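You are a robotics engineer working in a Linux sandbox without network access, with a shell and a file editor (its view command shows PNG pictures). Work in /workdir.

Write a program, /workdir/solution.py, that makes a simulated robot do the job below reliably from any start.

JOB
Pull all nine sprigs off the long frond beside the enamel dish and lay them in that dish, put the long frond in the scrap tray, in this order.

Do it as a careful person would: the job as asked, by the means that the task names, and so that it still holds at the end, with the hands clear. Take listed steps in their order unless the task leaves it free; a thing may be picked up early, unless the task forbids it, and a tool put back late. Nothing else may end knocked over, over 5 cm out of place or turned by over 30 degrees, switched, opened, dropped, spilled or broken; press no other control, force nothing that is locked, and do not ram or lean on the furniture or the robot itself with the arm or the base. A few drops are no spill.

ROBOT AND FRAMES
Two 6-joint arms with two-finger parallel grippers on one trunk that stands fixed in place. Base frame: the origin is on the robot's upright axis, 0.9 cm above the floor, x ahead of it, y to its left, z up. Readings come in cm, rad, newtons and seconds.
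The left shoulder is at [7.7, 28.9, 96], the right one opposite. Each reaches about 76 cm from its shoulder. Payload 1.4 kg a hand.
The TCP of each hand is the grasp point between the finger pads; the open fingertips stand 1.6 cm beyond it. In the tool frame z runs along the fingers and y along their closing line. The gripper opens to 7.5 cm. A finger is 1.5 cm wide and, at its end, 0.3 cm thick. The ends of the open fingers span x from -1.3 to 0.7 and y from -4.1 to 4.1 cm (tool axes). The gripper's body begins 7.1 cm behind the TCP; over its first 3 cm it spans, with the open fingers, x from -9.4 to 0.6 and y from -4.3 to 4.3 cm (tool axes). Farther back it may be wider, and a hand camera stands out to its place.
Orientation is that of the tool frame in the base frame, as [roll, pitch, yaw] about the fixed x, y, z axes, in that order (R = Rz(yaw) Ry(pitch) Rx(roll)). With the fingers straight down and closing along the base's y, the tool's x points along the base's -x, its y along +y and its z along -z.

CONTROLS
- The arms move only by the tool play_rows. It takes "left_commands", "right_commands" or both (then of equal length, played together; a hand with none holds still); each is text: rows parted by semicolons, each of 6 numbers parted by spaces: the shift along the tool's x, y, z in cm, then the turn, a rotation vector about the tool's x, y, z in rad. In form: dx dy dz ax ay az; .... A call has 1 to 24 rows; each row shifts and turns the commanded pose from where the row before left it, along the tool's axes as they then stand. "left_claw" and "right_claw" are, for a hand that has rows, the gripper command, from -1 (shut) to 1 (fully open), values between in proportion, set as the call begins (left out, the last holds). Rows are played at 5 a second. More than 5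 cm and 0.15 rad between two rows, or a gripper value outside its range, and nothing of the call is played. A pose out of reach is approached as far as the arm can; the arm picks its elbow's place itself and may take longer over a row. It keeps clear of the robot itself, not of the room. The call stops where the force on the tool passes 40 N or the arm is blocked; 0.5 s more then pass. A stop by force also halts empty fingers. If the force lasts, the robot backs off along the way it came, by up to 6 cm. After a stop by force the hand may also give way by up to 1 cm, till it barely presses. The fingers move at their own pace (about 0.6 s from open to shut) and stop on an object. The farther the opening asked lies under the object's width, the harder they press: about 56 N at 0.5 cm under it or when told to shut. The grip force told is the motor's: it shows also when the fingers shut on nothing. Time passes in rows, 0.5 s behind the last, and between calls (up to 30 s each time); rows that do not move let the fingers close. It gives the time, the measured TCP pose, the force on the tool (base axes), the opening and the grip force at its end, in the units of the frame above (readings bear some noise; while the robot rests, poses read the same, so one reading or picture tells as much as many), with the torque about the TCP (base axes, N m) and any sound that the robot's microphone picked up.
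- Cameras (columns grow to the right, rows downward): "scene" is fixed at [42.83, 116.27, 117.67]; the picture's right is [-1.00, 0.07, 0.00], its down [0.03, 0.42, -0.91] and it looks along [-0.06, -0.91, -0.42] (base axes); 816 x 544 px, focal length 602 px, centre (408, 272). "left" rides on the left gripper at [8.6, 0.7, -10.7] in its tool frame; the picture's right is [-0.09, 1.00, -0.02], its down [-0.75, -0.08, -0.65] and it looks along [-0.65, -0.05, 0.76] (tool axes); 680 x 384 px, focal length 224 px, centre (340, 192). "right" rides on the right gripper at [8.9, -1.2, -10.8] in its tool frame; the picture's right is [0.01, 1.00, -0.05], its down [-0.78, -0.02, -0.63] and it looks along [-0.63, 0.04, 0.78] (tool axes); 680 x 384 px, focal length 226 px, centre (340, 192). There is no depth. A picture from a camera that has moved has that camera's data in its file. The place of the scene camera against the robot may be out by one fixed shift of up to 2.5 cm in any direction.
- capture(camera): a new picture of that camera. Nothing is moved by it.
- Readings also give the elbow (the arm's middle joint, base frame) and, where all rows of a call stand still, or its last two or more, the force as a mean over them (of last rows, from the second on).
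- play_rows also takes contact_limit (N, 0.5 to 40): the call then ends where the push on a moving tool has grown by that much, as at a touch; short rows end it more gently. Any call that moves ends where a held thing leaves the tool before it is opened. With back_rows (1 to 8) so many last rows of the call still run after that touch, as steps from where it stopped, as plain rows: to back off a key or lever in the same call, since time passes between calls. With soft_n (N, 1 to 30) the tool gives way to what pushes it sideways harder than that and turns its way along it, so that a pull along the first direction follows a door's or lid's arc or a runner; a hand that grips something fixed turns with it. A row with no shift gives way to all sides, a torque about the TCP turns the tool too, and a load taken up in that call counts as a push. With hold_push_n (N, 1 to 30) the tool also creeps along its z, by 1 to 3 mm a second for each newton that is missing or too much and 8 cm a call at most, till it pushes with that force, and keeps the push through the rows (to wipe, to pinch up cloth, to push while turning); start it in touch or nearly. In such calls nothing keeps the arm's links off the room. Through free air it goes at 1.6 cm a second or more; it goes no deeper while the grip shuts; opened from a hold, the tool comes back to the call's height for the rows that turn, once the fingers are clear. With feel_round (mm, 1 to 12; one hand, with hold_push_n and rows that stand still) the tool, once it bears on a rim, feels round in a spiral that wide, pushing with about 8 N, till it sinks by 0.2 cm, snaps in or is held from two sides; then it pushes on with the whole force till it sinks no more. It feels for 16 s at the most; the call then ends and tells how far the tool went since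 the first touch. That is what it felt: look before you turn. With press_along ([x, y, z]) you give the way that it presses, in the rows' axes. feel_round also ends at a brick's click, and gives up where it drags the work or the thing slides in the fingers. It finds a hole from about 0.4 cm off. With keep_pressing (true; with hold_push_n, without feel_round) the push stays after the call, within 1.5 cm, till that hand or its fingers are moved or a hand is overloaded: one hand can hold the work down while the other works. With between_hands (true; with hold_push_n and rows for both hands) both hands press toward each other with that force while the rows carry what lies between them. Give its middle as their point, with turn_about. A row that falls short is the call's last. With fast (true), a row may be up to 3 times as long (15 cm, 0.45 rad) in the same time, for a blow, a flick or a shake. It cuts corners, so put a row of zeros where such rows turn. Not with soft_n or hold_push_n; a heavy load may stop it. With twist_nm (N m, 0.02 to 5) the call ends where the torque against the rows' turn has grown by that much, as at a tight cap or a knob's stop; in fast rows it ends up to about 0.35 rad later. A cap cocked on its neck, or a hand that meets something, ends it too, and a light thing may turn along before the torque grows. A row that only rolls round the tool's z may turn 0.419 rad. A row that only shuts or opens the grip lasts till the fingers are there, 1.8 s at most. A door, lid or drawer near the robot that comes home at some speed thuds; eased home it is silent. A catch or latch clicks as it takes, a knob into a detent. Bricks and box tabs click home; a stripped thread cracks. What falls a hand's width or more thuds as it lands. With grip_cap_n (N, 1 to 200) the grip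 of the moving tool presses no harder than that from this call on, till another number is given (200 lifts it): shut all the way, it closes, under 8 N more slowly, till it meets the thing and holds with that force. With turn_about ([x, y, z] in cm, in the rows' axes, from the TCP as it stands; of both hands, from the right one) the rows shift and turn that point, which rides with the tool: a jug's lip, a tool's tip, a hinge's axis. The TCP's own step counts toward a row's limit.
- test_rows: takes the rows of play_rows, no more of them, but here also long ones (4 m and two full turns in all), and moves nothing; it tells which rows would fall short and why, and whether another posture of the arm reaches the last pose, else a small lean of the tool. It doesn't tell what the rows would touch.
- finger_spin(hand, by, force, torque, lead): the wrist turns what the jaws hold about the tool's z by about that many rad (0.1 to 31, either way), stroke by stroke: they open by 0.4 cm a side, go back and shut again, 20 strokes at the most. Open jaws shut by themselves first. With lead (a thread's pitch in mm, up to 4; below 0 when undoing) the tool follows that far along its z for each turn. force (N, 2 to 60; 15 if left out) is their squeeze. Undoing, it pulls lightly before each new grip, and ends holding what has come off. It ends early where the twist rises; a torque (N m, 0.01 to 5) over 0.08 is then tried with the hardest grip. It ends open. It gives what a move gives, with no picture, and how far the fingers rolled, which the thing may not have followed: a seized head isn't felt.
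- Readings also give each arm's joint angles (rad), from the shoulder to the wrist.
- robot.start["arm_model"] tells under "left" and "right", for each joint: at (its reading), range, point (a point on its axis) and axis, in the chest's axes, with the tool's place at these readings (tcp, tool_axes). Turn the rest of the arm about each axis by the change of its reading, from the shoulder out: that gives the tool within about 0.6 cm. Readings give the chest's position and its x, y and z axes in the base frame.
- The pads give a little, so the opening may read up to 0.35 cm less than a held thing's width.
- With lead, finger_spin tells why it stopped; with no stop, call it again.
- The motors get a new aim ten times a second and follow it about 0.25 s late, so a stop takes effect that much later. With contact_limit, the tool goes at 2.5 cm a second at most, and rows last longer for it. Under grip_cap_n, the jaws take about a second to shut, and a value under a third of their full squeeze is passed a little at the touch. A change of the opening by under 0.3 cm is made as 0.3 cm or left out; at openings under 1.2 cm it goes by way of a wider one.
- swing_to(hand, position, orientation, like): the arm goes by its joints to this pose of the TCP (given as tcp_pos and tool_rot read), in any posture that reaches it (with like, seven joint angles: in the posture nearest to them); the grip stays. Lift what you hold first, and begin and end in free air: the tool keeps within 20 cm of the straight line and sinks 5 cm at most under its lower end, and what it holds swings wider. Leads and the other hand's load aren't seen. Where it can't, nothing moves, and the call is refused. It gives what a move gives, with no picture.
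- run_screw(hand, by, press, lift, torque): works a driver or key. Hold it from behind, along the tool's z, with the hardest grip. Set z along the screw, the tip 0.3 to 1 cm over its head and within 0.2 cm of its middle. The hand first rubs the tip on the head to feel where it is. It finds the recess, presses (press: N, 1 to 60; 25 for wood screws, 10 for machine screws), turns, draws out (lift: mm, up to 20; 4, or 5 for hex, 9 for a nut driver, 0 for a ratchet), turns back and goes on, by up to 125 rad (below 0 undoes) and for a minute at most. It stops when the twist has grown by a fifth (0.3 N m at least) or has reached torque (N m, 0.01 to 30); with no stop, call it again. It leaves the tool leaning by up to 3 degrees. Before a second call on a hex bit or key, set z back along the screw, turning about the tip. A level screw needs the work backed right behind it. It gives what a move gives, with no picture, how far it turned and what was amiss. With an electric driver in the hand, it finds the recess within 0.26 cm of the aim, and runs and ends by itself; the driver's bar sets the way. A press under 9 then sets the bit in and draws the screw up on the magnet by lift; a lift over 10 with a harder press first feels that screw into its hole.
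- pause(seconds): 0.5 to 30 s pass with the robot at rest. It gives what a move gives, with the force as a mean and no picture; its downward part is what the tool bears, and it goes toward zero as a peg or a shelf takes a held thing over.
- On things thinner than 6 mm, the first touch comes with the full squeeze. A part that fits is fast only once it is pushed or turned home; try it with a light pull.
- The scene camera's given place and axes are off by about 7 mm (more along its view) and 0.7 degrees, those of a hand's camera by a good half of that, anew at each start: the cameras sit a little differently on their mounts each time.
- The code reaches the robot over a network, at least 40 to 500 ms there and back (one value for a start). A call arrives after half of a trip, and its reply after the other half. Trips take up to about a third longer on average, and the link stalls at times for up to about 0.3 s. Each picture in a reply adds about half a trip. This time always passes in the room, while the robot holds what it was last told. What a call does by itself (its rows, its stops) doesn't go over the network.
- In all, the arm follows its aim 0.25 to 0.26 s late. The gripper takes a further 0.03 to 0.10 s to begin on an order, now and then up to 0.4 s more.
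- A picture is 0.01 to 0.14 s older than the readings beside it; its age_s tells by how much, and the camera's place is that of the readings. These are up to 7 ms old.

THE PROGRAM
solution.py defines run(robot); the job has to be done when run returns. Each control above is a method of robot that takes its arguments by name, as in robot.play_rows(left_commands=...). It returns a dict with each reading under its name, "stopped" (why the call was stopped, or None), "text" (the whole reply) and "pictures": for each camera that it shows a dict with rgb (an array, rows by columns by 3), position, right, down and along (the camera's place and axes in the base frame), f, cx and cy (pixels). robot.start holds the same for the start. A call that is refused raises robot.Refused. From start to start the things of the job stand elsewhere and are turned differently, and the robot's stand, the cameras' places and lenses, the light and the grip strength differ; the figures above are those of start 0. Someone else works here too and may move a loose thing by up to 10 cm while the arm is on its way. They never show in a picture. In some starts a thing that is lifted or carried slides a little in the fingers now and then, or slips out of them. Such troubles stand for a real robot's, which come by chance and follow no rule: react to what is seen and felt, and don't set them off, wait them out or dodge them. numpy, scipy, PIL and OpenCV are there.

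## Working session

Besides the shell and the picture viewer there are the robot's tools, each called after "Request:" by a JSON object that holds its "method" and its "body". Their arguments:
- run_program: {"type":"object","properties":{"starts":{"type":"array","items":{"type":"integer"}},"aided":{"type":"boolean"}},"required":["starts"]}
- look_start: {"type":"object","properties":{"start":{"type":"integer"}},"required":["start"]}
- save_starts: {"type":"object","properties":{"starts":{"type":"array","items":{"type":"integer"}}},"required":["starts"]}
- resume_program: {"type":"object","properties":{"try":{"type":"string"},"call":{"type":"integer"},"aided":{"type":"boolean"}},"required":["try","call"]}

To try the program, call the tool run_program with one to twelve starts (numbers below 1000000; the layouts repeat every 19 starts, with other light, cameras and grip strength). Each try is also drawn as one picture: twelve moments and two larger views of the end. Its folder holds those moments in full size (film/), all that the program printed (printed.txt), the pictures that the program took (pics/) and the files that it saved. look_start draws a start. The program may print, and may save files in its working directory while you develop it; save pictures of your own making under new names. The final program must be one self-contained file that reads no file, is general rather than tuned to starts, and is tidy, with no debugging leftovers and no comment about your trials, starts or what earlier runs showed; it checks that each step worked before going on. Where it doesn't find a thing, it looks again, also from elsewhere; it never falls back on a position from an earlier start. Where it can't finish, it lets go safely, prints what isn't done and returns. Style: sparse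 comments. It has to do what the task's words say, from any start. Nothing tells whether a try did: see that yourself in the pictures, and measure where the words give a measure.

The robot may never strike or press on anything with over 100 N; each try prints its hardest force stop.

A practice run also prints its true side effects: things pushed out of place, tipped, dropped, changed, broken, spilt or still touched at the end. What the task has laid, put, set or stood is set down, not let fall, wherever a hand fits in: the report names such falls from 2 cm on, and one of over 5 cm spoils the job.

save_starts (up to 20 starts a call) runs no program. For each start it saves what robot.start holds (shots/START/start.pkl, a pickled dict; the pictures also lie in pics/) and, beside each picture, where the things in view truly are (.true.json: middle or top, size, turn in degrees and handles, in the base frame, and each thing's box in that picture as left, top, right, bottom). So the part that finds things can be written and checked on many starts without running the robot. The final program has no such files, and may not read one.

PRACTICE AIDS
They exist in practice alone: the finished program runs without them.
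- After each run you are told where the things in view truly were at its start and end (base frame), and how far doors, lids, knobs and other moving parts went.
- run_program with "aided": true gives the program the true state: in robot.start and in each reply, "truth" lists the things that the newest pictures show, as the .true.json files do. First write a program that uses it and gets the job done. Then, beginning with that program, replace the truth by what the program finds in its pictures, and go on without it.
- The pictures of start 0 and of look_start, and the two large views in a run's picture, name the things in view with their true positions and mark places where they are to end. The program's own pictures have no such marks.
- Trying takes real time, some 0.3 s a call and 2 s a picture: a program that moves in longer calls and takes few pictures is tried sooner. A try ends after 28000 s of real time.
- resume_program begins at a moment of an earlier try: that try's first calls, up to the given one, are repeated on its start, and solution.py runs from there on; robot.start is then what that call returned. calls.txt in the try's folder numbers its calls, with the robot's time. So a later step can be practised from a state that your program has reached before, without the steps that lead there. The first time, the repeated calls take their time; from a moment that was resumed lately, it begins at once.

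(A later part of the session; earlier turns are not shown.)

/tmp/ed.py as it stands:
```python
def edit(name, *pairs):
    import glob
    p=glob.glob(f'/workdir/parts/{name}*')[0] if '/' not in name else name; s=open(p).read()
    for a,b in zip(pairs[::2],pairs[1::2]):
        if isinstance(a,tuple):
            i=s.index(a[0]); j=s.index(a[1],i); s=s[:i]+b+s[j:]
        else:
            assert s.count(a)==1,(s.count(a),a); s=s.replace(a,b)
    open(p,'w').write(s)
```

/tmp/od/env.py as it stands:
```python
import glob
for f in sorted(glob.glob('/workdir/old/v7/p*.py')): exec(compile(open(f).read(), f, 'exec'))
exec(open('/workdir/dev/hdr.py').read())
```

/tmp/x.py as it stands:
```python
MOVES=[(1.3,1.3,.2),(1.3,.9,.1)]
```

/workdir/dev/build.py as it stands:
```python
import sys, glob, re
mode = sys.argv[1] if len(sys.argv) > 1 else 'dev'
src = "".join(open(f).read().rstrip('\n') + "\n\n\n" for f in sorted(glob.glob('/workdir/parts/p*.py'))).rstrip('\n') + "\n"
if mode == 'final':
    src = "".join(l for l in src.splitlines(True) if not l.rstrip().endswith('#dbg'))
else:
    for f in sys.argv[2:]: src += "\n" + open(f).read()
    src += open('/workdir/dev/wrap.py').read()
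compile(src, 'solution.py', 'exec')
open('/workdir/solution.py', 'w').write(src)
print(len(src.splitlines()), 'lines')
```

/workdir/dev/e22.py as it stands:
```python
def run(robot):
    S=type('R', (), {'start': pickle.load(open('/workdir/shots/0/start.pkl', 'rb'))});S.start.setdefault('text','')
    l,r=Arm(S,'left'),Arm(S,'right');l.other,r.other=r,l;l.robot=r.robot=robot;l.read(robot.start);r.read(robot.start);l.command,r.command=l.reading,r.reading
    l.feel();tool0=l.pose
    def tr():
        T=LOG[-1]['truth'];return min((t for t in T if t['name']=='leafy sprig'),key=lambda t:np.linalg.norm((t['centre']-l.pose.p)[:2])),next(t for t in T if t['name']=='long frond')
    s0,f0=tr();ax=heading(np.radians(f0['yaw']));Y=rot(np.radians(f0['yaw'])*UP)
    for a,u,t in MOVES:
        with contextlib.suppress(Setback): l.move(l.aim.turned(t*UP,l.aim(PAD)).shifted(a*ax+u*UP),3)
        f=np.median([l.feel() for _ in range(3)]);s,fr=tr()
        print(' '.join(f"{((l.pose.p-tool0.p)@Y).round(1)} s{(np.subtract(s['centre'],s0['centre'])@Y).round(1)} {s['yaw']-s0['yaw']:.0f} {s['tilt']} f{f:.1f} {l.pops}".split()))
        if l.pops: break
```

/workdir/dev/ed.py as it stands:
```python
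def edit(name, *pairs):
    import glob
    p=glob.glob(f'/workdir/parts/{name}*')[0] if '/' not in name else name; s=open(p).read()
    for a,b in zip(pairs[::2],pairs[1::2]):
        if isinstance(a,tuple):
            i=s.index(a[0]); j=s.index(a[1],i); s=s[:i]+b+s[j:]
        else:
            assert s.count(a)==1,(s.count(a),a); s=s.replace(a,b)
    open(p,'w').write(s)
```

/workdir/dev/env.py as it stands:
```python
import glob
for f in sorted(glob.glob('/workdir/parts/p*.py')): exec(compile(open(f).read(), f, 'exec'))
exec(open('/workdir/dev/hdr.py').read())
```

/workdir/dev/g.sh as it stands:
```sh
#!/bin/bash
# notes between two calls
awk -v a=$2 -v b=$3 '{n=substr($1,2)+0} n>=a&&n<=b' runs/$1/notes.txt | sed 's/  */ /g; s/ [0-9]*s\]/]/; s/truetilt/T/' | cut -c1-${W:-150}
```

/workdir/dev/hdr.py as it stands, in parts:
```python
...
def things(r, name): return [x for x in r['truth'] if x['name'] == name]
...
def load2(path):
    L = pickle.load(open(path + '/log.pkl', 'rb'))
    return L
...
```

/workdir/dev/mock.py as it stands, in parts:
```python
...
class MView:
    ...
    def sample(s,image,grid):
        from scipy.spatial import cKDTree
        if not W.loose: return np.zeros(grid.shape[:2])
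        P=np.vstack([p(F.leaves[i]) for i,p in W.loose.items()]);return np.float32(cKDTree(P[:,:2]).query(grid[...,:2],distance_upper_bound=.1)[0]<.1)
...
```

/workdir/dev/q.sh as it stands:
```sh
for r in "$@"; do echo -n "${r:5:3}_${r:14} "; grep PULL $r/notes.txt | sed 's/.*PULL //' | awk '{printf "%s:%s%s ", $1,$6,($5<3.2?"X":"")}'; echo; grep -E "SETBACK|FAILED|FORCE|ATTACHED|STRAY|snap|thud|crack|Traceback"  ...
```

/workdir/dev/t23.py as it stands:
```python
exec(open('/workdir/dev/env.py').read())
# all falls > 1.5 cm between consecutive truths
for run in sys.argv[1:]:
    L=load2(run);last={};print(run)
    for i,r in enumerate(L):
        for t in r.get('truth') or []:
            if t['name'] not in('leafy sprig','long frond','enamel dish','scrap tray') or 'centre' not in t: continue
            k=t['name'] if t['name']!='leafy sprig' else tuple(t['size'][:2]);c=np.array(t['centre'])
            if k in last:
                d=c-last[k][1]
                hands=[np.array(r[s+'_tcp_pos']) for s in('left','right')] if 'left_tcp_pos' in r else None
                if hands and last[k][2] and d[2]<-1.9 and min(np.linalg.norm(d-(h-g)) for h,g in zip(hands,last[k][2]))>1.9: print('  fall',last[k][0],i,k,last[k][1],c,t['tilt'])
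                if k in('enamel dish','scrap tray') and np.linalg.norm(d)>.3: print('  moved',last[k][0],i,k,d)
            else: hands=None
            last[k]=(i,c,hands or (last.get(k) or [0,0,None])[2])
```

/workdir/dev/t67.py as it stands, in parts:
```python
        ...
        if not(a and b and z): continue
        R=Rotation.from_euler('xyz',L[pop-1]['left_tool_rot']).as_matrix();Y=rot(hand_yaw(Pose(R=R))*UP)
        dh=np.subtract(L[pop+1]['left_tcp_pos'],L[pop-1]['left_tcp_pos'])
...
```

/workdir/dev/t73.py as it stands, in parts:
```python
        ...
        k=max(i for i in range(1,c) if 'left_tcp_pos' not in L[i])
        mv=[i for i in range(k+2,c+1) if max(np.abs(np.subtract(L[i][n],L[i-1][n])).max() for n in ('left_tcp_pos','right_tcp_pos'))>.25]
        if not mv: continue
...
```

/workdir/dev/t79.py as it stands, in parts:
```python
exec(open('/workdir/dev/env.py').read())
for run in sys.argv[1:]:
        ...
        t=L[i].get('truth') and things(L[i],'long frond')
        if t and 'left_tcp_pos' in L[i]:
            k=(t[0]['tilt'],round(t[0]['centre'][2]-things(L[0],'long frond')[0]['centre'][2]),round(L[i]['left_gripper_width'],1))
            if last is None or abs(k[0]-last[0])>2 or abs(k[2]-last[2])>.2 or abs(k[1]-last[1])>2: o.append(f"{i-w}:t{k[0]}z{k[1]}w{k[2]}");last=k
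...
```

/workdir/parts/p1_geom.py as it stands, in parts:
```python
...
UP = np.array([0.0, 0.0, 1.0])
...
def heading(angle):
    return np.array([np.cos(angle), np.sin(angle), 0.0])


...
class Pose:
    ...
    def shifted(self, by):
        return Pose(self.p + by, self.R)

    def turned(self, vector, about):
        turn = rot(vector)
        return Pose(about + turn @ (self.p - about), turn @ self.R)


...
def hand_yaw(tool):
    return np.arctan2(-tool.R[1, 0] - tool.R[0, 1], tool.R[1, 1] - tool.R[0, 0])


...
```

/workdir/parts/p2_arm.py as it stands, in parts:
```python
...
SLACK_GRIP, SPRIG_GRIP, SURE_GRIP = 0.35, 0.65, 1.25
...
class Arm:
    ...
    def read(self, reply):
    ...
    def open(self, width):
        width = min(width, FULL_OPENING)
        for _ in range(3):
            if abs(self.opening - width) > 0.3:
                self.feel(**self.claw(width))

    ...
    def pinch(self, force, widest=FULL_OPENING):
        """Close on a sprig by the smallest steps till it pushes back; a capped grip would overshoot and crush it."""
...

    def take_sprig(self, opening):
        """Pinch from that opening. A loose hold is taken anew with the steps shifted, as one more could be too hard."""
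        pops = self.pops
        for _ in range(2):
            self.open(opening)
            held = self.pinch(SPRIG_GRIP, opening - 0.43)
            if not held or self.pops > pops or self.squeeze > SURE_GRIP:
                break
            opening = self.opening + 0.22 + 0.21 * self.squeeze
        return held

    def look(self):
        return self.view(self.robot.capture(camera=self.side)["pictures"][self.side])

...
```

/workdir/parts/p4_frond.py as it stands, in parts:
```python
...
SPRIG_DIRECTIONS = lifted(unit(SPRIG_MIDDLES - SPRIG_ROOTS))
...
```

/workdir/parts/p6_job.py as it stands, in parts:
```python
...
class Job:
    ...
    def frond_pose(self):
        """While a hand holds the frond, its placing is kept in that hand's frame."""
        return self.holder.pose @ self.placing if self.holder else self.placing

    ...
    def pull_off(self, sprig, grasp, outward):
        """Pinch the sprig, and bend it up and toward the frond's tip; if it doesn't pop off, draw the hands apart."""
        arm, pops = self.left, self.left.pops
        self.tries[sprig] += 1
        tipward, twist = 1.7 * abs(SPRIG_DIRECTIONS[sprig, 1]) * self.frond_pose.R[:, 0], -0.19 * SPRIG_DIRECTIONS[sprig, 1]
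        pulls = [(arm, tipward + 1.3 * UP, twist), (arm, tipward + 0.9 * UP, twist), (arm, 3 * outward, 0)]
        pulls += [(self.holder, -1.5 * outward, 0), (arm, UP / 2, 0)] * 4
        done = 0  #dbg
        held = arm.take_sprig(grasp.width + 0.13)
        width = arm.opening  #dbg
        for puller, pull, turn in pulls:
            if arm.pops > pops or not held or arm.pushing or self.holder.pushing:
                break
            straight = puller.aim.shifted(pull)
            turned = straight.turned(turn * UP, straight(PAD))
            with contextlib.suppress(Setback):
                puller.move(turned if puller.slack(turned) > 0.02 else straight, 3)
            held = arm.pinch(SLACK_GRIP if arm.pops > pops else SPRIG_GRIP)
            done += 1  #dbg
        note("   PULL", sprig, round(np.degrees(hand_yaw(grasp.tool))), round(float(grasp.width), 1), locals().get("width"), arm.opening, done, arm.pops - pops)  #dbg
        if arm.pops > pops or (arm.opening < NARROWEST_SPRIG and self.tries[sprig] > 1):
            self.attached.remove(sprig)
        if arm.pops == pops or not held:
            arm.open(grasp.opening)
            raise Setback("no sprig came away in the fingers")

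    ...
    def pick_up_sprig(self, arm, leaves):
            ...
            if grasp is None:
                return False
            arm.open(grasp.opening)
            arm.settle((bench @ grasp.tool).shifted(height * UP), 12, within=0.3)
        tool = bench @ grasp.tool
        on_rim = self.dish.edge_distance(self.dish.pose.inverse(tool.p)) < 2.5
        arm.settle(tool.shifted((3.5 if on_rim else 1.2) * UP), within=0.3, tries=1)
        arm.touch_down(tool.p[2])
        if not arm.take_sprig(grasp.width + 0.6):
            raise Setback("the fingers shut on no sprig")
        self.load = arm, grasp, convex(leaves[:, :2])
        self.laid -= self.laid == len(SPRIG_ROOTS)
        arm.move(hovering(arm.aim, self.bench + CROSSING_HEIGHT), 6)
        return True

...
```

```bash
cd /workdir; sed -i 's/l.aim.turned(t\*UP,l.aim(PAD))/l.aim.turned(rot(hand_yaw(tool0)*UP)@t,l.aim(PAD))/' dev/e22.py; echo "MOVES=[(0,0,[.07,0,0]),(0,0,[.07,0,0]),(0,0,[.07,0,0]),(0,0,[-.21,0,0]),(0,0,[-.1,0,0]),(0,0,[-.1,0,0]),(0,0,[.2,0,0]),(0,-.6,[0,0,0]),(0,-.5,[0,0,0]),(0,-.5,[0,0,0])]" > /tmp/x.py; python3 dev/build.py dev dev/e22.py /tmp/x.py
```

```text
1988 lines
```

Request:
{"method": "resume_program", "body": {"try": "066_start152", "call": 195, "aided": true}}

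```text
start 152: the program ran to its end; ended at 262 s after 13 calls; force stops 0; side effects: long frond is still touched; long sprig is still touched; picture: runs/070_start152/film.png
truly, at the start (base frame, cm): enamel dish middle [49.6, 9.3, 75.6], turned 96.0 degrees; leafy sprig middle [61.7, -37.3, 75.0], turned 92.0 degrees; leafy sprig middle [52.8, -38.0, 75.0], turned 92.0 degrees; leafy sprig middle [61.0, -29.8, 75.0], turned 92.0 degrees; leafy sprig middle [52.7, -30.3, 75.0], turned 92.0 degrees; leafy sprig middle [60.4, -22.0, 75.0], turned 92.0 degrees; leafy sprig middle [53.3, -22.0, 75.0], turned 92.0 degrees; leafy sprig middle [60.1, -15.4, 75.0], turned 92.0 degrees; leafy sprig middle [53.6, -15.0, 75.0], turned 92.0 degrees; leafy sprig middle [56.2, -9.9, 75.0], turned 92.0 degrees; long frond middle [57.1, -30.1, 74.4], turned 92.0 degrees; scrap tray top [49.4, 56.3, 74.5], turned 103.0 degrees
truly, at the end (base frame, cm): enamel dish middle [49.6, 9.3, 75.6], turned 96.0 degrees; leafy sprig middle [54.3, -18.9, 79.8], turned 112.0 degrees; leafy sprig middle [46.2, -22.6, 79.6], turned 112.0 degrees; leafy sprig middle [51.1, -12.0, 79.8], turned 112.0 degrees; leafy sprig middle [43.5, -15.4, 79.7], turned 112.0 degrees; leafy sprig middle [47.9, -5.0, 79.8], turned 112.0 degrees; leafy sprig middle [41.2, -7.4, 79.7], turned 112.0 degrees; leafy sprig middle [45.3, 1.2, 79.8], turned 112.0 degrees; leafy sprig middle [43.8, 19.0, 75.4], turned 149.0 degrees; long frond middle [47.5, -13.7, 79.1], turned 112.0 degrees; large steel basin middle [90.9, -9.8, 81.5], turned 106.0 degrees; steel bowl middle [79.6, 25.7, 80.7], turned 81.0 degrees
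[-0.1 -0. -0.2] s[-0.1 0. -0.1] 0 0 f1.5 0
[-0.1 0. -0.3] s[-0.1 0.1 -0.1] 0 1 f2.1 0
[-0. 0. -0.4] s[ 0.1 0.2 -0.1] 0 1 f2.0 1
```

```bash
cd /workdir; cat > dev/t80.py <<'E'
exec(open('/workdir/dev/env.py').read())
for spec in sys.argv[1:]:
    run,a,b=spec.split(':');L=load2('runs/'+run.replace('_','_start'));o=[]
    for w,g in itertools.groupby(range(int(a),int(b)),key=lambda i:(round(L[i].get('left_gripper_width',0),1),round(L[i].get('left_tcp_pos',[0]*3)[2]))):
        g=list(g)
        o.append(f"{g[0]}:{w[0]}z{w[1]}={np.median([L[i]['left_gripper_force'] for i in g]):.1f}"+''.join('!'+l[7:] for i in g for l in L[i]['text'].splitlines() if l.startswith('heard')) if w[0] else 'look')
    print(run,*o)
E
python3 dev/t80.py 069_141:118:140 069_151:555:575 069_152:128:155 069_149:555:600 069_149:630:690 069_154:305:340 069_154:380:400; grep -hE "PULL (7|1) " runs/069_start1{41,51,52}/notes.txt; W=140 bash dev/g.sh 069_start149 700 900 | grep -vE "sight|line_up|SHORT|strays"
```

```text
069_141 118:7.5z88=0.0 119:6.2z88=0.1 123:6.2z85=0.1 look 125:6.2z84=0.1 126:6.2z81=0.2 look 129:4.9z81=0.2!pop, thud 130:4.6z81=0.1 131:4.3z81=0.1 137:4.0z81=0.0
069_151 555:7.2z85=0.1 look 557:7.2z84=0.0 look 559:7.2z85=0.0 560:7.2z82=0.1 561:7.2z81=0.1 look 563:7.2z81=0.1 look 566:5.2z81=0.0!pop 567:4.9z81=0.0 568:4.6z81=0.0 574:4.3z81=0.0
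069_152 128:4.1z76=1.7 129:6.1z76=0.1 130:6.1z80=0.1 131:7.5z80=0.0 132:7.5z84=0.0 133:7.5z98=0.1 look 135:7.5z87=0.1 136:6.1z87=0.0 139:6.1z84=0.0 look 141:6.1z84=0.1 143:6.1z81=0.1 look 146:4.9z80=0.1!pop, thud 147:4.6z80=0.0 148:4.3z80=0.0 154:4.0z80=0.0
069_149 555:4.6z80=0.8 560:5.0z80=0.0 561:4.7z80=0.2 562:4.5z80=0.9 568:4.5z81=0.4!pop 574:4.5z80=0.1 581:4.3z80=0.1 587:4.0z80=0.2 593:3.7z80=0.1 599:3.4z80=0.0
069_149 630:7.2z76=0.1 632:5.4z76=0.6 633:5.1z76=0.2 634:4.8z76=0.9 640:5.2z76=0.9 641:4.9z76=0.8 642:4.6z76=0.9 648:4.6z79=0.7 654:4.6z80=0.2!thud look 657:4.6z80=0.0 658:4.6z79=0.0 659:4.6z76=0.1 665:4.3z76=0.1 671:4.0z76=0.0 677:3.7z76=0.1 683:3.4z76=0.1 689:3.1z76=0.0
069_154 305:7.0z89=0.0 308:7.0z86=0.1 look 310:7.0z85=0.0 look 312:7.0z85=0.1 313:7.0z82=0.0 314:7.0z81=0.1 315:7.0z82=0.0 look 317:5.2z81=0.1 318:4.9z81=0.8 319:4.6z81=2.5 325:4.5z82=1.1!pop 327:4.8z82=0.0!thud 331:4.5z82=0.1 337:4.2z82=0.1
069_154 380:7.5z85=0.0 382:7.5z82=0.0 383:7.5z81=0.1 384:7.5z82=0.0 look 386:5.2z81=0.1 387:4.9z81=0.8 388:4.5z81=2.0 394:4.5z82=2.1!pop 395:4.8z83=0.1!thud
[161 218s]    PULL 7 -120 4.7 2.76 2.76 0 1
[543 729s]    PULL 1 -105 5.2 4.54 4.52 1 1
[166 208s]    PULL 7 -115 4.9 4.37 4.34 2 1
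[604 732s]    PULL 1 -108 5.0 2.79 2.79 0 1
[184 226s]    PULL 7 -120 4.7 2.5 2.5 0 1
[580 707s]    PULL 1 -110 5.1 4.45 4.45 1 1
[701] SETBACK a sprig slipped out of the hand
[703] == gather
[705] stem [ 0. 0.18 -0. -0. -0. -0. ] [ 4. 32.4] []
[707] STRAY left [-16.73 -1.74 0.9 ] 305 18
[711] STRAY left [-17.34 -2.38 0.9 ] 270 114
[714] STRAY left [-17.06 -2.56 0.9 ] 263 63
[733] touched True 2.21
[808] SETBACK the fingers shut on no sprig
[810] == gather
[812] stem [ 0. -0.33 0. 0. 0. 0.01] [ 1. 32.] []
[814] STRAY left [-16.27 -4.23 0.9 ] 326 6
[816] stem [ 0. 0.43 -0. -0. -0. -0.01] [ 3.6 32.6] []
[816] MEET left [] cost 0.0 at [-27. -4.5 5.39] 90.75 tips [16.5 0. -0.59] -180.0 [-0.3 0. ] w 0.6 2.4
[821] stem [ 0.4 -0.53 0. 0. -0.03 -0. ] [ 2.8 32.8] [33.0]
[823] stem [-0. 0.19 0. -0. -0. 0. ] [ 3.6 32.8] [33.0]
[825] stem [ 0. -0.72 -0. 0. 0. -0. ] [ 0.2 24.6] []
[827] stem [ 0. -0.22 -0. 0. -0. 0. ] [ 0. 24.6] []
[833] stem [ 0. 0.28 0. -0. 0. -0.01] [ 0. 25.6] []
[837] stem [ 0. 0.13 0. -0. 0. -0. ] [ 0. 25.6] []
[840] width 0.46
[844] == gather
[854] STRAY right [-16.33 -4.43 0.9 ] 269 9
[857] STRAY right [-16.2 -4.36 0.9 ] 303 15
[860] STRAY right [-16.15 -4.32 0.9 ] 290 36
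[869] touched True 2.19
```

```bash
cd /workdir; mkdir -p old/v11; cp parts/* old/v11/; cat > /tmp/e.py <<'E'
exec(open('/workdir/dev/ed.py').read())
edit('p2', ("    def take_sprig(", "    def look(self)"), '''    def take_sprig(self, width):
        """Pinch a sprig of about that width. A loose hold is taken anew with the steps shifted."""
        pops = self.pops
        self.open(width + 0.72)
        held = self.pinch(SPRIG_GRIP, width - 0.28)
        if held and self.pops == pops and self.squeeze < SURE_GRIP:
            self.open(self.opening + 0.22 + 0.21 * self.squeeze)
            held = self.pinch(SPRIG_GRIP, self.opening - 0.43)
        return held

''')
edit('p6', ("        tipward, twist = 1.7", "        done = 0"), """        along, across, _ = self.frond_pose.R.T
        ahead, side = heading(hand_yaw(arm.aim)), SPRIG_DIRECTIONS[sprig, 1]
        roll = 0.2 * ahead * np.sign(np.cross(ahead, UP) @ (along + across / 2))
        tipward, swing, none = 1.7 * abs(side) * along, -0.1 * side * UP, np.zeros(3)
        pulls = [(arm, none, roll), (arm, UP, none), (arm, none, -1.6 * roll), (arm, tipward - UP / 2, 0.6 * roll + swing),
                 (arm, tipward, swing), (arm, 3 * outward, none)] + [(self.holder, -1.5 * outward, none)] * 4
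""", "take_sprig(grasp.width + 0.13)", "take_sprig(grasp.width)", "take_sprig(grasp.width + 0.6)", "take_sprig(grasp.width + 0.4)", "straight.turned(turn * UP,", "straight.turned(turn,")
E
python3 /tmp/e.py; python3 dev/build.py dev; grep -n "class MView" -A12 dev/mock.py | cut -c1-200; grep -n "def sample" -A10 dev/mock.py | cut -c1-200
```

```text
1975 lines
79:class MView:
80-    leaf=None
81-    def __init__(s,arm): s.tool=arm.pose;s.camera=arm.pose@arm.mount;s.wrist_axes=np.eye(3)
82-    def unhidden(s,x): return x
83-    def count_as_hand(s,*a): pass
84-    def sample(s,image,grid):
85-        from scipy.spatial import cKDTree
86-        if not W.loose: return np.zeros(grid.shape[:2])
87-        P=np.vstack([p(F.leaves[i]) for i,p in W.loose.items()]);return np.float32(cKDTree(P[:,:2]).query(grid[...,:2],distance_upper_bound=.1)[0]<.1)
88-Arm.view=lambda s,p:MView(s);Arm.calibrate=lambda s,v:v
89-true_of=lambda v:(W.site.dish if isinstance(v,Dish) else W.site.tray).pose
90-Vessel.find=lambda s,*a:true_of(s);Vessel.fit=lambda s,*a:true_of(s);Dish.mark_clutter=lambda *a:None
91-def spot_frond(view,near,sprigs,yaw=None): note('spot',near,W.frond(STEM_MIDDLE));return W.frond if np.linalg.norm(W.frond(STEM_MIDDLE)-near)<20 else None
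84:    def sample(s,image,grid):
85-        from scipy.spatial import cKDTree
86-        if not W.loose: return np.zeros(grid.shape[:2])
87-        P=np.vstack([p(F.leaves[i]) for i,p in W.loose.items()]);return np.float32(cKDTree(P[:,:2]).query(grid[...,:2],distance_upper_bound=.1)[0]<.1)
88-Arm.view=lambda s,p:MView(s);Arm.calibrate=lambda s,v:v
89-true_of=lambda v:(W.site.dish if isinstance(v,Dish) else W.site.tray).pose
90-Vessel.find=lambda s,*a:true_of(s);Vessel.fit=lambda s,*a:true_of(s);Dish.mark_clutter=lambda *a:None
91-def spot_frond(view,near,sprigs,yaw=None): note('spot',near,W.frond(STEM_MIDDLE));return W.frond if np.linalg.norm(W.frond(STEM_MIDDLE)-near)<20 else None
92-def _init(s,v,r): s.leaves,s.hulls,s.skew,s.pose=F.leaves,F.hulls,np.zeros(3),W.frond
93-Frond.__init__=_init;Frond.last=[np.zeros(6)]
94-Frond.track=lambda s,v,pose,*a:(W.frond,1.) if np.linalg.norm(pose(STEM_MIDDLE)-W.frond(STEM_MIDDLE))<3 else (pose,.3)
```

```bash
cd /workdir; python3 - <<'E'
exec(open('/workdir/dev/ed.py').read())
edit('/workdir/dev/mock.py', "    leaf=None\n", "    leaf=None;light=1\n", "        from scipy.spatial import cKDTree\n        if not W.loose", "        from scipy.spatial import cKDTree\n        if image is not None: return 1-s.sample(None,grid)\n        if not W.loose")
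E
python3 dev/mock.py none 16 3 2>&1 | tail -5 | cut -c1-300
```

```text
16 in dish 9 stem -2.4 regrips 1 723s 579 calls 72 pics cpu 29 pluck/hands:1.62 lay/frond-left:0.85 lay/tip-rim left:1.11
3 in dish 9 stem -2.4 regrips 1 720s 569 calls 72 pics cpu 32 pick_up_frond/frond-rim:1.19 lay/rim left:0.14 pluck/hands:1.65
```

Request:
{"method": "run_program", "body": {"starts": [141,145,149,151,152,155], "aided": true}}

```text
start 141: the program ran to its end; ended at 1004 s after 734 calls; force stops 0; side effects: none; picture: runs/071_start141/film.png
truly, at the start (base frame, cm): enamel dish middle [45.7, 20.7, 76.4], turned 96.0 degrees; leafy sprig middle [57.8, -27.8, 75.8], turned 103.0 degrees; leafy sprig middle [49.2, -30.3, 75.8], turned 103.0 degrees; leafy sprig middle [55.6, -20.6, 75.8], turned 103.0 degrees; leafy sprig middle [47.6, -22.8, 75.8], turned 103.0 degrees; leafy sprig middle [53.5, -13.1, 75.8], turned 103.0 degrees; leafy sprig middle [46.6, -14.5, 75.8], turned 103.0 degrees; leafy sprig middle [51.9, -6.7, 75.8], turned 103.0 degrees; leafy sprig middle [45.5, -7.6, 75.8], turned 103.0 degrees; leafy sprig middle [47.1, -2.0, 75.8], turned 103.0 degrees; long frond middle [51.8, -21.7, 75.2], turned 103.0 degrees; scrap tray top [41.8, 57.6, 75.3], turned 81.0 degrees
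truly, at the end (base frame, cm): enamel dish middle [45.7, 20.7, 76.4], turned 96.0 degrees; leafy sprig middle [51.6, 13.3, 76.2], turned -25.0 degrees; leafy sprig middle [41.7, 14.3, 76.2], turned -175.0 degrees; leafy sprig middle [48.0, 19.8, 76.2], turned 154.0 degrees; leafy sprig middle [40.2, 21.7, 76.2], turned 61.0 degrees; leafy sprig middle [50.4, 23.9, 76.2], turned 180.0 degrees; leafy sprig middle [43.6, 26.6, 76.2], turned 116.0 degrees; leafy sprig middle [47.4, 30.7, 76.2], turned 86.0 degrees; leafy sprig middle [47.0, 11.8, 76.2], turned 88.0 degrees; leafy sprig middle [40.6, 30.7, 76.2], turned 156.0 degrees; long frond middle [42.9, 58.0, 75.6], turned -98.0 degrees; scrap tray top [41.7, 57.7, 75.3], turned 81.0 degrees; scrap tray middle [41.7, 57.7, 76.7], turned 81.0 degrees; moringa sprig middle [61.4, 66.8, 76.3], turned 94.0 degrees; moringa sprig middle [62.3, 68.9, 77.4], turned 94.0 degrees; moringa sprig middle [66.5, 64.7, 77.7], turned 94.0 degrees

start 145: the program ran to its end; ended at 916 s after 732 calls; force stops 0; side effects: none; picture: runs/071_start145/film.png
truly, at the start (base frame, cm): enamel dish middle [50.2, 8.8, 76.6], turned 90.0 degrees; leafy sprig middle [59.7, -36.3, 76.1], turned 109.0 degrees; leafy sprig middle [51.4, -39.6, 76.1], turned 109.0 degrees; leafy sprig middle [56.8, -29.3, 76.1], turned 109.0 degrees; leafy sprig middle [49.1, -32.3, 76.1], turned 109.0 degrees; leafy sprig middle [54.0, -22.1, 76.1], turned 109.0 degrees; leafy sprig middle [47.2, -24.2, 76.1], turned 109.0 degrees; leafy sprig middle [51.7, -15.9, 76.1], turned 109.0 degrees; leafy sprig middle [45.4, -17.4, 76.1], turned 109.0 degrees; leafy sprig middle [46.4, -11.7, 76.1], turned 109.0 degrees;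 long frond middle [53.2, -30.8, 75.4], turned 109.0 degrees; scrap tray top [54.3, 44.5, 75.5], turned 98.0 degrees
truly, at the end (base frame, cm): enamel dish middle [50.2, 8.8, 76.6], turned 90.0 degrees; leafy sprig middle [50.2, -0.5, 76.5], turned -121.0 degrees; leafy sprig middle [55.2, 4.1, 76.5], turned -1.0 degrees; leafy sprig middle [45.4, 4.0, 76.7], turned 96.0 degrees; leafy sprig middle [51.6, 9.0, 76.5], turned 39.0 degrees; leafy sprig middle [45.3, 10.3, 76.5], turned 151.0 degrees; leafy sprig middle [55.6, 14.0, 76.5], turned 31.0 degrees; leafy sprig middle [48.1, 15.2, 76.7], turned 57.0 degrees; leafy sprig middle [52.8, 18.5, 76.5], turned -10.0 degrees; leafy sprig middle [45.7, 19.0, 76.5], turned 142.0 degrees; long frond middle [54.3, 44.7, 75.8], turned -82.0 degrees; scrap tray top [54.1, 44.5, 75.5], turned 98.0 degrees; scrap tray middle [54.1, 44.5, 76.9], turned 98.0 degrees; moringa sprig middle [65.7, 58.7, 76.5], turned 95.0 degrees; moringa sprig middle [66.5, 60.9, 77.6], turned 95.0 degrees; moringa sprig middle [70.7, 56.7, 78.0], turned 95.0 degrees

start 149: the program ran to its end; ended at 1013 s after 733 calls; force stops 0; side effects: none; picture: runs/071_start149/film.png
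truly, at the start (base frame, cm): enamel dish middle [42.7, 22.9, 75.5], turned 84.0 degrees; leafy sprig middle [49.9, -26.5, 74.9], turned 91.0 degrees; leafy sprig middle [41.0, -27.1, 74.9], turned 91.0 degrees; leafy sprig middle [49.3, -18.9, 74.9], turned 91.0 degrees; leafy sprig middle [41.1, -19.4, 74.9], turned 91.0 degrees; leafy sprig middle [48.8, -11.2, 74.9], turned 91.0 degrees; leafy sprig middle [41.7, -11.1, 74.9], turned 91.0 degrees; leafy sprig middle [48.6, -4.6, 74.9], turned 91.0 degrees; leafy sprig middle [42.1, -4.1, 74.9], turned 91.0 degrees; leafy sprig middle [44.8, 1.0, 74.9], turned 91.0 degrees; long frond middle [45.4, -19.2, 74.3], turned 91.0 degrees; scrap tray top [36.5, 60.6, 74.4], turned 109.0 degrees
truly, at the end (base frame, cm): enamel dish middle [43.1, 22.7, 75.5], turned 84.0 degrees; leafy sprig middle [40.4, 12.8, 75.3], turned -126.0 degrees; leafy sprig middle [47.3, 15.6, 75.3], turned 14.0 degrees; leafy sprig middle [37.9, 18.4, 75.3], turned 143.0 degrees; leafy sprig middle [43.8, 20.6, 75.3], turned 5.0 degrees; leafy sprig middle [47.9, 25.0, 75.5], turned 174.0 degrees; leafy sprig middle [40.0, 25.6, 75.5], turned 121.0 degrees; leafy sprig middle [42.8, 29.9, 75.5], turned 118.0 degrees; leafy sprig middle [47.7, 31.1, 75.3], turned 32.0 degrees; leafy sprig middle [39.7, 33.4, 75.3], turned 139.0 degrees; long frond middle [37.9, 61.0, 74.7], turned -70.0 degrees; scrap tray top [36.3, 60.6, 74.4], turned 110.0 degrees; scrap tray middle [36.3, 60.6, 75.8], turned 110.0 degrees; moringa sprig middle [56.5, 71.0, 75.3], turned 96.0 degrees; moringa sprig middle [61.6, 69.1, 76.8], turned 96.0 degrees; moringa sprig middle [57.2, 79.4, 75.3], turned 96.0 degrees

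start 151: the program ran to its end; ended at 1025 s after 819 calls; force stops 0; side effects: none; picture: runs/071_start151/film.png
truly, at the start (base frame, cm): enamel dish middle [51.9, 10.5, 76.0], turned 87.0 degrees; leafy sprig middle [56.7, -36.0, 75.4], turned 119.0 degrees; leafy sprig middle [49.1, -40.7, 75.4], turned 119.0 degrees; leafy sprig middle [52.7, -29.6, 75.4], turned 119.0 degrees; leafy sprig middle [45.6, -33.8, 75.4], turned 119.0 degrees; leafy sprig middle [48.7, -23.0, 75.4], turned 119.0 degrees; leafy sprig middle [42.4, -26.1, 75.4], turned 119.0 degrees; leafy sprig middle [45.5, -17.2, 75.4], turned 119.0 degrees; leafy sprig middle [39.5, -19.8, 75.4], turned 119.0 degrees; leafy sprig middle [39.5, -14.0, 75.4], turned 119.0 degrees; long frond middle [49.4, -31.7, 74.8], turned 119.0 degrees; scrap tray top [50.0, 46.2, 74.9], turned 88.0 degrees
truly, at the end (base frame, cm): enamel dish middle [51.9, 10.5, 76.0], turned 87.0 degrees; leafy sprig middle [55.6, 1.4, 75.8], turned -160.0 degrees; leafy sprig middle [46.7, 4.7, 76.0], turned 57.0 degrees; leafy sprig middle [55.5, 7.6, 75.8], turned 75.0 degrees; leafy sprig middle [49.3, 10.1, 76.1], turned 3.0 degrees; leafy sprig middle [55.7, 13.3, 76.0], turned 44.0 degrees; leafy sprig middle [46.9, 15.2, 75.8], turned 75.0 degrees; leafy sprig middle [52.5, 16.9, 76.1], turned 168.0 degrees; leafy sprig middle [55.8, 20.4, 75.9], turned 3.0 degrees; leafy sprig middle [47.8, 20.7, 75.8], turned 138.0 degrees; long frond middle [49.0, 44.9, 75.2], turned -90.0 degrees; scrap tray top [49.8, 46.2, 74.9], turned 88.0 degrees; scrap tray middle [49.8, 46.2, 76.3], turned 88.0 degrees; moringa sprig middle [74.9, 53.0, 75.9], turned 84.0 degrees; moringa sprig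 middle [76.1, 55.0, 77.0], turned 84.0 degrees; moringa sprig middle [79.5, 50.1, 77.3], turned 84.0 degrees

start 152: the program ran to its end; ended at 907 s after 716 calls; force stops 0; side effects: none; picture: runs/071_start152/film.png
truly, at the start (base frame, cm): enamel dish middle [49.6, 9.3, 75.6], turned 96.0 degrees; leafy sprig middle [61.7, -37.3, 75.0], turned 92.0 degrees; leafy sprig middle [52.8, -38.0, 75.0], turned 92.0 degrees; leafy sprig middle [61.0, -29.8, 75.0], turned 92.0 degrees; leafy sprig middle [52.7, -30.3, 75.0], turned 92.0 degrees; leafy sprig middle [60.4, -22.0, 75.0], turned 92.0 degrees; leafy sprig middle [53.3, -22.0, 75.0], turned 92.0 degrees; leafy sprig middle [60.1, -15.4, 75.0], turned 92.0 degrees; leafy sprig middle [53.6, -15.0, 75.0], turned 92.0 degrees; leafy sprig middle [56.2, -9.9, 75.0], turned 92.0 degrees; long frond middle [57.1, -30.1, 74.4], turned 92.0 degrees; scrap tray top [49.4, 56.3, 74.5], turned 103.0 degrees
truly, at the end (base frame, cm): enamel dish middle [49.6, 9.3, 75.6], turned 96.0 degrees; leafy sprig middle [51.3, -0.5, 75.4], turned -114.0 degrees; leafy sprig middle [46.3, 4.2, 75.7], turned 78.0 degrees; leafy sprig middle [54.1, 6.4, 75.4], turned 125.0 degrees; leafy sprig middle [48.4, 10.2, 75.4], turned -3.0 degrees; leafy sprig middle [44.0, 12.1, 75.4], turned 173.0 degrees; leafy sprig middle [54.5, 13.9, 75.4], turned 22.0 degrees; leafy sprig middle [47.7, 16.1, 75.6], turned 151.0 degrees; leafy sprig middle [52.1, 19.2, 75.4], turned 5.0 degrees; leafy sprig middle [44.1, 18.9, 75.4], turned 159.0 degrees; long frond middle [49.5, 56.5, 74.8], turned -77.0 degrees; scrap tray top [49.3, 56.4, 74.5], turned 102.0 degrees; scrap tray middle [49.3, 56.4, 75.9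], turned 102.0 degrees; moringa sprig middle [65.4, 60.5, 75.5], turned 96.0 degrees; moringa sprig middle [66.1, 62.7, 76.6], turned 96.0 degrees; moringa sprig middle [68.2, 65.5, 77.2], turned 96.0 degrees

start 155: the program ran to its end; ended at 1244 s after 799 calls; force stops 0; side effects: none; picture: runs/071_start155/film.png
truly, at the start (base frame, cm): enamel dish middle [43.6, 11.1, 75.7], turned 102.0 degrees; leafy sprig middle [48.5, -36.4, 75.1], turned 92.0 degrees; leafy sprig middle [39.6, -37.2, 75.1], turned 92.0 degrees; leafy sprig middle [47.8, -28.9, 75.1], turned 92.0 degrees; leafy sprig middle [39.5, -29.5, 75.1], turned 92.0 degrees; leafy sprig middle [47.1, -21.2, 75.1], turned 92.0 degrees; leafy sprig middle [40.0, -21.2, 75.1], turned 92.0 degrees; leafy sprig middle [46.8, -14.6, 75.1], turned 92.0 degrees; leafy sprig middle [40.3, -14.2, 75.1], turned 92.0 degrees; leafy sprig middle [42.9, -9.1, 75.1], turned 92.0 degrees; long frond middle [43.8, -29.3, 74.5], turned 92.0 degrees; scrap tray top [37.9, 49.5, 74.6], turned 81.0 degrees
truly, at the end (base frame, cm): enamel dish middle [43.6, 11.1, 75.7], turned 102.0 degrees; leafy sprig middle [49.2, 5.9, 75.7], turned -29.0 degrees; leafy sprig middle [39.1, 8.4, 75.5], turned 75.0 degrees; leafy sprig middle [44.6, 12.0, 75.5], turned 125.0 degrees; leafy sprig middle [48.8, 14.2, 75.5], turned 17.0 degrees; leafy sprig middle [38.1, 14.8, 75.7], turned 99.0 degrees; leafy sprig middle [45.1, 3.2, 75.5], turned 109.0 degrees; leafy sprig middle [43.8, 18.1, 75.5], turned 62.0 degrees; leafy sprig middle [47.7, 22.9, 75.5], turned 17.0 degrees; leafy sprig middle [36.5, 21.4, 75.5], turned 152.0 degrees; long frond middle [39.7, 49.6, 74.9], turned -99.0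 degrees; scrap tray top [38.0, 49.7, 74.6], turned 81.0 degrees; scrap tray middle [38.0, 49.7, 75.9], turned 81.0 degrees; moringa sprig middle [58.0, 59.7, 75.5], turned 94.0 degrees; moringa sprig middle [58.8, 61.9, 76.6], turned 94.0 degrees; moringa sprig middle [63.0, 57.7, 77.0], turned 94.0 degrees
```

```bash
cd /workdir; N=6 bash dev/q.sh runs/071_*; sed -i "s/for n in ('left_tcp_pos','right_tcp_pos'))>.25\]/for n in ('left_tcp_pos','right_tcp_pos'))>.25 or np.abs(np.subtract(L[i]['left_joint angles'],L[i-1]['left_joint angles'])).max()>.05]/" dev/t73.py; python3 dev/t73.py runs/071_* | grep -E "f0\.[0-6]"; for r in runs/071_*; do python3 dev/t23.py $r | sed "s|^|${r:14}|" | grep fall | sed 's/  */ /g' | awk '{gsub(/[\[\]]/,""); print}' | awk '{if ($(NF-4)-$(NF-1)>2.25) print}'; done
```

```text
071_141 8:6 7:0X 6:1 5:1 4:3 3:4 2:1 1:2 0:2 
[157] HEARD play_rows heard: pop, thud
[196] SETBACK no sprig came away in the fingers
071_145 8:6 7:2 6:3 5:1 4:1 3:3 2:4 1:3 0:2 
071_149 8:6 7:1 6:2 5:4 4:2 3:2 2:2 1:2 0:2 
[515] FORCE left 4.65 6.6
071_151 8:6 7:5 6:4 5:3 4:3 3:3 2:1 1:2 0:2 
[677] SETBACK the frond isn't where it was expected
[698] SETBACK the frond isn't where it was expected
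071_152 8:6 7:1 6:1 5:5 4:1 3:2 2:1 1:2 0:1 
071_155 8:6 7:5 6:3 5:3X 4:3 3:4 2:2 1:1 0:2 
[336] HEARD play_rows heard: pop, thud
[385] SETBACK no sprig came away in the fingers
s5 -110 071_155 f1.2 | y0 t1 f2.2 | y0 t1 f2.3 | POP y23 t0 f0.1
s5 -115 071_152 f1.3 | y1 t1 f1.6 | y1 t1 f1.5 | y1 t2 f1.4 | y1 t2 f1.2 | POP y-2 t4 f0.6
s6  115 071_151 f0.0 | y0 t1 f0.6 | y0 t1 f1.9 | y1 t2 f2.4 | POP y4 t7 f2.7
141 fall 156 157 (5.6, 5.4) 47.1 11.5 81.  46.9 11.8 76.2 0
141 fall 383 384 (5.4, 6.6) 50.3 23.9 78.5 50.4 23.9 76.2 0
141 fall 686 687 (6.1, 8.1) 51.4 13.4 78.8 51.6 13.3 76.2 0
145 fall 58 59 (6.6, 4.5)  48.2 -10.5 83.9  48.8 -11. 81.6 1
145 fall 379 380 (5.4, 6.6) 45.4 10.3 79.1 45.3 10.3 76.5 0
149 fall 388 389 (5.4, 6.6) 47.8 25.2 78.1 47.6 25.1 75.5 5
151 fall 68 69 (6.6, 4.5) 51. -9. 83.6 51.2 -9.7 81.2 2
151 fall 613 614 (5.6, 7.2) 55.6 7.4 79.1 55.6 7.6 75.8 0
152 fall 61 62 (6.6, 4.5) 46.2 1.4 83.1 46.3 1.6 80.8 2
152 fall 554 555 (5.6, 7.2) 53.9 5.9 78.8 53.9 5.9 75.4 0
152 fall 667 668 (6.1, 8.1) 51.2 -0.1 77.9 51.3 -0.5 75.4 0
155 fall 335 336 (5.7, 6.4) 44.9 2.2 79.6 45. 3.2 75.5 0
155 fall 454 455 (5.4, 6.6) 38.4 14.6 78.  38.1 14.8 75.7 4
155 fall 750 751 (6.1, 8.1) 49. 6.1 78.2 49.2 5.9 75.7 3
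```

```bash
cd /workdir; python3 dev/t80.py 071_141:148:160; W=150 bash dev/g.sh 071_start141 135 156 | tail -6; cat > dev/t81.py <<'E'
exec(open('/workdir/dev/env.py').read())
import os
for run in sys.argv[1:]:
    L=load2(run);sizes=[tuple(t['size'][:2]) for t in things(L[0],'leafy sprig')];o=[]
    def T(i,s):
        for t in things(L[i],'leafy sprig') if L[i].get('truth') else []:
            if tuple(t['size'][:2])==sizes[s]: return t
    num=lambda l:[float(x) for x in re.findall(r'-?\d+\.\d*',l)]
    import re
    for l in open(run+'/notes.txt'):
        if not l.startswith('['): continue
        c=int(l.split()[0][1:])
        if 'MEET' in l: tz=num(l.split('tips')[1])[2]
        if 'PULL' in l: s=int(l.split('PULL')[1].split()[0])
        if 'LAY' in l: lz=num(l)[2]
        if 'release' in l:
            a,b=T(c,s),T(c+2,s)
            if a and b: o.append(f"s{s}:{a['centre'][2]-b['centre'][2]:.1f}({lz-.4-tz:.1f}{num(l)[2]:+.1f} t{a['tilt']})")
    print(run[14:],*o)
E
python3 dev/t81.py runs/071_* runs/063_start14[56]
```

```text
071_141 148:6.1z81=0.2 look 151:6.1z81=0.0 look 155:5.5z81=0.1 156:5.2z81=2.5 157:4.9z81=0.0!pop, thud 158:4.6z81=0.1 159:4.3z81=0.1
[144] sight 0.87 x [-0.42 -0.9 0.11] [-0.1 -0.3 -0.1] ERR [-0.03 -1.55 -0.18] yaw -2.3 T 1 tilt [0.7 0.6]
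[144] line_up 3.6 [ 0.98 -0.05 0.09] [ 0.1 -0.1 -0.1]
[150] sight 0.84 x [-0.14 0.16 0.04] [-0. -0. -0.] ERR [-0.19 -1.67 -0.1 ] yaw -2.3 T 1 tilt [0.5 0.5]
[150] line_up 0.0 [-0.04 0.25 0.09] [-0.1 0. 0.1]
[154] sight 0.84 x [-0.11 0.06 0.03] [ 0.1 0. -0. ] ERR [-0.24 -1.77 -0.08] yaw -2.3 T 1 tilt [0.5 0.7]
[154] line_up 0.0 [0.09 0.18 0.12] [-0.5 0.2 0.1]
141 s8:1.7(0.8+0.2 t2) s6:2.2(1.2+0.2 t9) s5:1.7(0.9+0.3 t8) s4:2.3(0.9+0.1 t6) s3:1.6(1.0+0.3 t2) s2:2.0(1.0+0.3 t14) s1:1.9(1.4+0.2 t9) s0:2.6(1.6+0.2 t16)
145 s8:0.9(0.6-0.0 t3) s7:2.0(1.1+0.1 t11) s6:1.8(1.2+0.0 t11) s5:1.6(1.1+0.2 t14) s4:2.6(1.6+0.2 t10) s3:1.4(1.0-0.0 t12) s2:1.7(1.5+0.4 t21) s1:2.1(1.4+0.3 t16) s0:1.4(1.2+0.3 t22)
149 s8:1.2(0.6+0.3 t1) s7:1.7(1.1+0.2 t7) s6:1.9(1.2+0.3 t10) s5:0.7(0.9+0.0 t1) s4:2.6(1.6+0.3 t10) s3:0.8(0.9-0.1 t9) s2:1.9(1.6+0.1 t19) s1:1.4(1.1+0.2 t9) s0:1.5(1.1+0.2 t21)
151 s8:1.0(0.6-0.2 t2) s7:1.8(1.1+0.2 t4) s6:1.1(0.7-0.0 t8) s5:1.8(1.1+0.1 t19) s4:2.2(1.6+0.0 t7) s3:0.0(1.0+0.1 t1) s2:3.3(1.8+0.5 t15) s1:1.6(1.1+0.1 t21) s0:1.6(1.1+0.1 t8)
152 s8:1.0(0.6+0.2 t3) s7:1.7(1.0+0.4 t9) s6:1.2(0.7+0.1 t6) s5:1.4(0.9+0.3 t3) s4:1.6(1.1-0.1 t10) s3:1.6(0.9+0.2 t11) s2:3.4(1.9+0.6 t13) s1:1.5(1.0-0.1 t20) s0:2.5(1.3+0.5 t22)
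155 s8:1.2(0.6+0.3 t1) s7:1.4(1.1+0.3 t1) s6:2.2(1.2+0.3 t6) s4:2.3(1.6+0.3 t2) s3:1.2(1.1+0.4 t1) s2:1.7(1.1+0.2 t19) s1:1.4(1.1+0.2 t18) s0:2.5(1.9+0.2 t22)
145 s8:0.6(0.4+0.1 t2) s7:1.4(0.9+0.2 t4) s6:0.2(0.4+0.0 t1) s5:1.0(0.9+0.0 t9) s4:2.1(1.4+0.3 t5) s3:1.0(0.8+0.1 t1) s2:2.2(1.3+0.5 t9) s1:1.2(0.9+0.2 t1) s0:3.1(2.7+0.5 t17)
146 s8:0.8(0.4+0.2 t1) s7:1.4(0.9+0.3 t2) s6:1.8(1.1+0.4 t2) s5:1.2(0.9+0.2 t4) s4:1.9(1.4+0.2 t3) s3:1.3(0.8+0.1 t3) s2:1.6(1.5+0.2 t7) s1:1.1(0.9+0.2 t3) s0:2.2(1.2+0.6 t13)
```

```bash
cd /workdir; cat > dev/t82.py <<'E'
exec(open('/workdir/dev/env.py').read())
import re
for run in sys.argv[1:]:
    L=load2(run);sizes=[tuple(t['size'][:2]) for t in things(L[0],'leafy sprig')];o=[]
    def T(i,s):
        for t in things(L[i],'leafy sprig') if L[i].get('truth') else []:
            if tuple(t['size'][:2])==sizes[s]: return t
    num=lambda l:[float(x) for x in re.findall(r'-?\d+\.\d*',l)]
    for l in open(run+'/notes.txt'):
        if 'line_up' in l: k=int(l.split()[0][1:]);miss=num(l)[2]
        if 'PULL' not in l: continue
        p=l.split('PULL')[1].split();c=int(l.split()[0][1:]);s=int(p[0])
        e=next(i for i in range(k+1,c+1) if abs(L[i]['left_gripper_width']-float(p[3]))<.03)
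        a,b=T(k,s),T(e,s)
        if not(a and b): continue
        y=Rotation.from_euler('xyz',L[e]['left_tool_rot']).as_matrix()[:,1]
        first=next((L[i]['left_gripper_width'] for i in range(k+1,e+1) if L[i]['left_gripper_force']>.55),0)
        o.append(f"s{s}:{miss:+.1f}/{np.subtract(b['centre'],a['centre'])@y:+.1f}/{first-float(p[2]):+.1f}")
    print(run[5:8]+'_'+run[14:],*o)
E
echo "miss/shift/first-touch"; python3 dev/t82.py runs/071_* runs/06[369]_start141
```

```text
miss/shift/first-touch
071_141 s8:+0.1/+0.1/-0.2 s7:+0.2/+0.0/+0.5 s6:-0.1/+0.0/-0.5 s5:-0.1/+0.0/-0.5 s4:-0.0/-0.1/-0.4 s3:+0.0/+0.0/-0.4 s2:-0.0/+0.0/-0.1 s1:-0.1/+0.0/-0.5 s0:+0.0/-0.1/-0.5
071_145 s8:-0.0/-0.0/-0.2 s7:+0.0/+0.0/-0.2 s6:-0.0/+0.0/-0.4 s5:+0.0/+0.0/+0.2 s4:+0.0/+0.0/-0.5 s3:+0.1/+0.0/-0.2 s2:+0.1/+0.1/-0.1 s1:+0.1/-0.1/-0.5 s0:+0.1/-0.0/-0.4
071_149 s8:+0.1/+0.0/-0.4 s7:-0.0/+0.0/-0.6 s6:-0.1/+0.0/-0.2 s5:+0.1/+0.1/-0.4 s4:-0.1/+0.0/-0.5 s3:+0.1/+0.0/+0.1 s2:-0.0/+0.1/-0.1 s1:+0.1/+0.0/-0.5 s0:-0.0/+0.1/-0.4
071_151 s8:-0.1/-0.2/-0.5 s7:-0.1/+0.0/-0.5 s6:+0.1/+0.1/-0.2 s5:-0.1/-0.1/-0.1 s4:-0.0/-0.1/-0.4 s3:-0.1/-0.1/-0.4 s2:-0.0/+0.0/-0.2 s1:-0.1/+0.0/-0.5 s0:+0.1/+0.0/-0.1
071_152 s8:+0.0/+0.1/-0.2 s7:+0.1/-0.0/-0.4 s6:-0.0/-0.0/-0.2 s5:-0.0/+0.0/-0.4 s4:-0.1/+0.1/-0.5 s3:-0.2/+0.0/-0.4 s2:+0.0/+0.1/-0.5 s1:-0.1/-0.1/-0.2 s0:+0.1/-0.1/-0.2
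071_155 s8:+0.1/+0.1/-0.4 s7:+0.1/+0.0/-0.4 s6:-0.1/+0.0/-0.2 s5:+0.1/+0.0/-0.1 s4:-0.1/-0.1/-0.5 s3:+0.0/+0.0/-0.4 s2:+0.1/+0.0/-0.2 s1:+0.1/+0.0/-0.2 s0:+0.1/+0.0/-0.5
063_141 s8:+0.1/+0.2/+0.1 s7:+0.0/-0.0/-0.3 s6:-0.0/+0.1/-0.2 s5:-0.1/-0.1/-0.3 s4:-0.0/-0.1/-0.6 s3:+0.1/+0.0/-0.2 s2:+0.1/+0.0/+0.1 s1:-0.0/+0.0/-0.2 s0:+0.1/+0.0/-0.5
066_141 s8:+0.0/+0.1/-0.2 s7:-0.1/+0.0/-0.4 s6:-0.1/+0.0/-0.4 s5:+0.0/+0.0/-0.4 s4:-0.0/+0.0/-0.5 s3:+0.1/+0.0/-0.1 s2:+0.0/-0.0/-0.4 s1:+0.1/+0.0/-0.4 s0:-0.0/+0.0/-0.4
069_141 s8:+0.1/+0.1/-0.2 s7:+0.1/-0.1/-4.7 s6:-0.0/+0.1/-0.4 s5:-0.1/+0.1/-0.4 s4:-0.1/+0.0/-0.5 s3:+0.1/+0.0/-0.2 s2:-0.1/+0.0/-0.4 s1:-0.1/-0.0/-0.5 s0:+0.1/-0.1/-0.4
```

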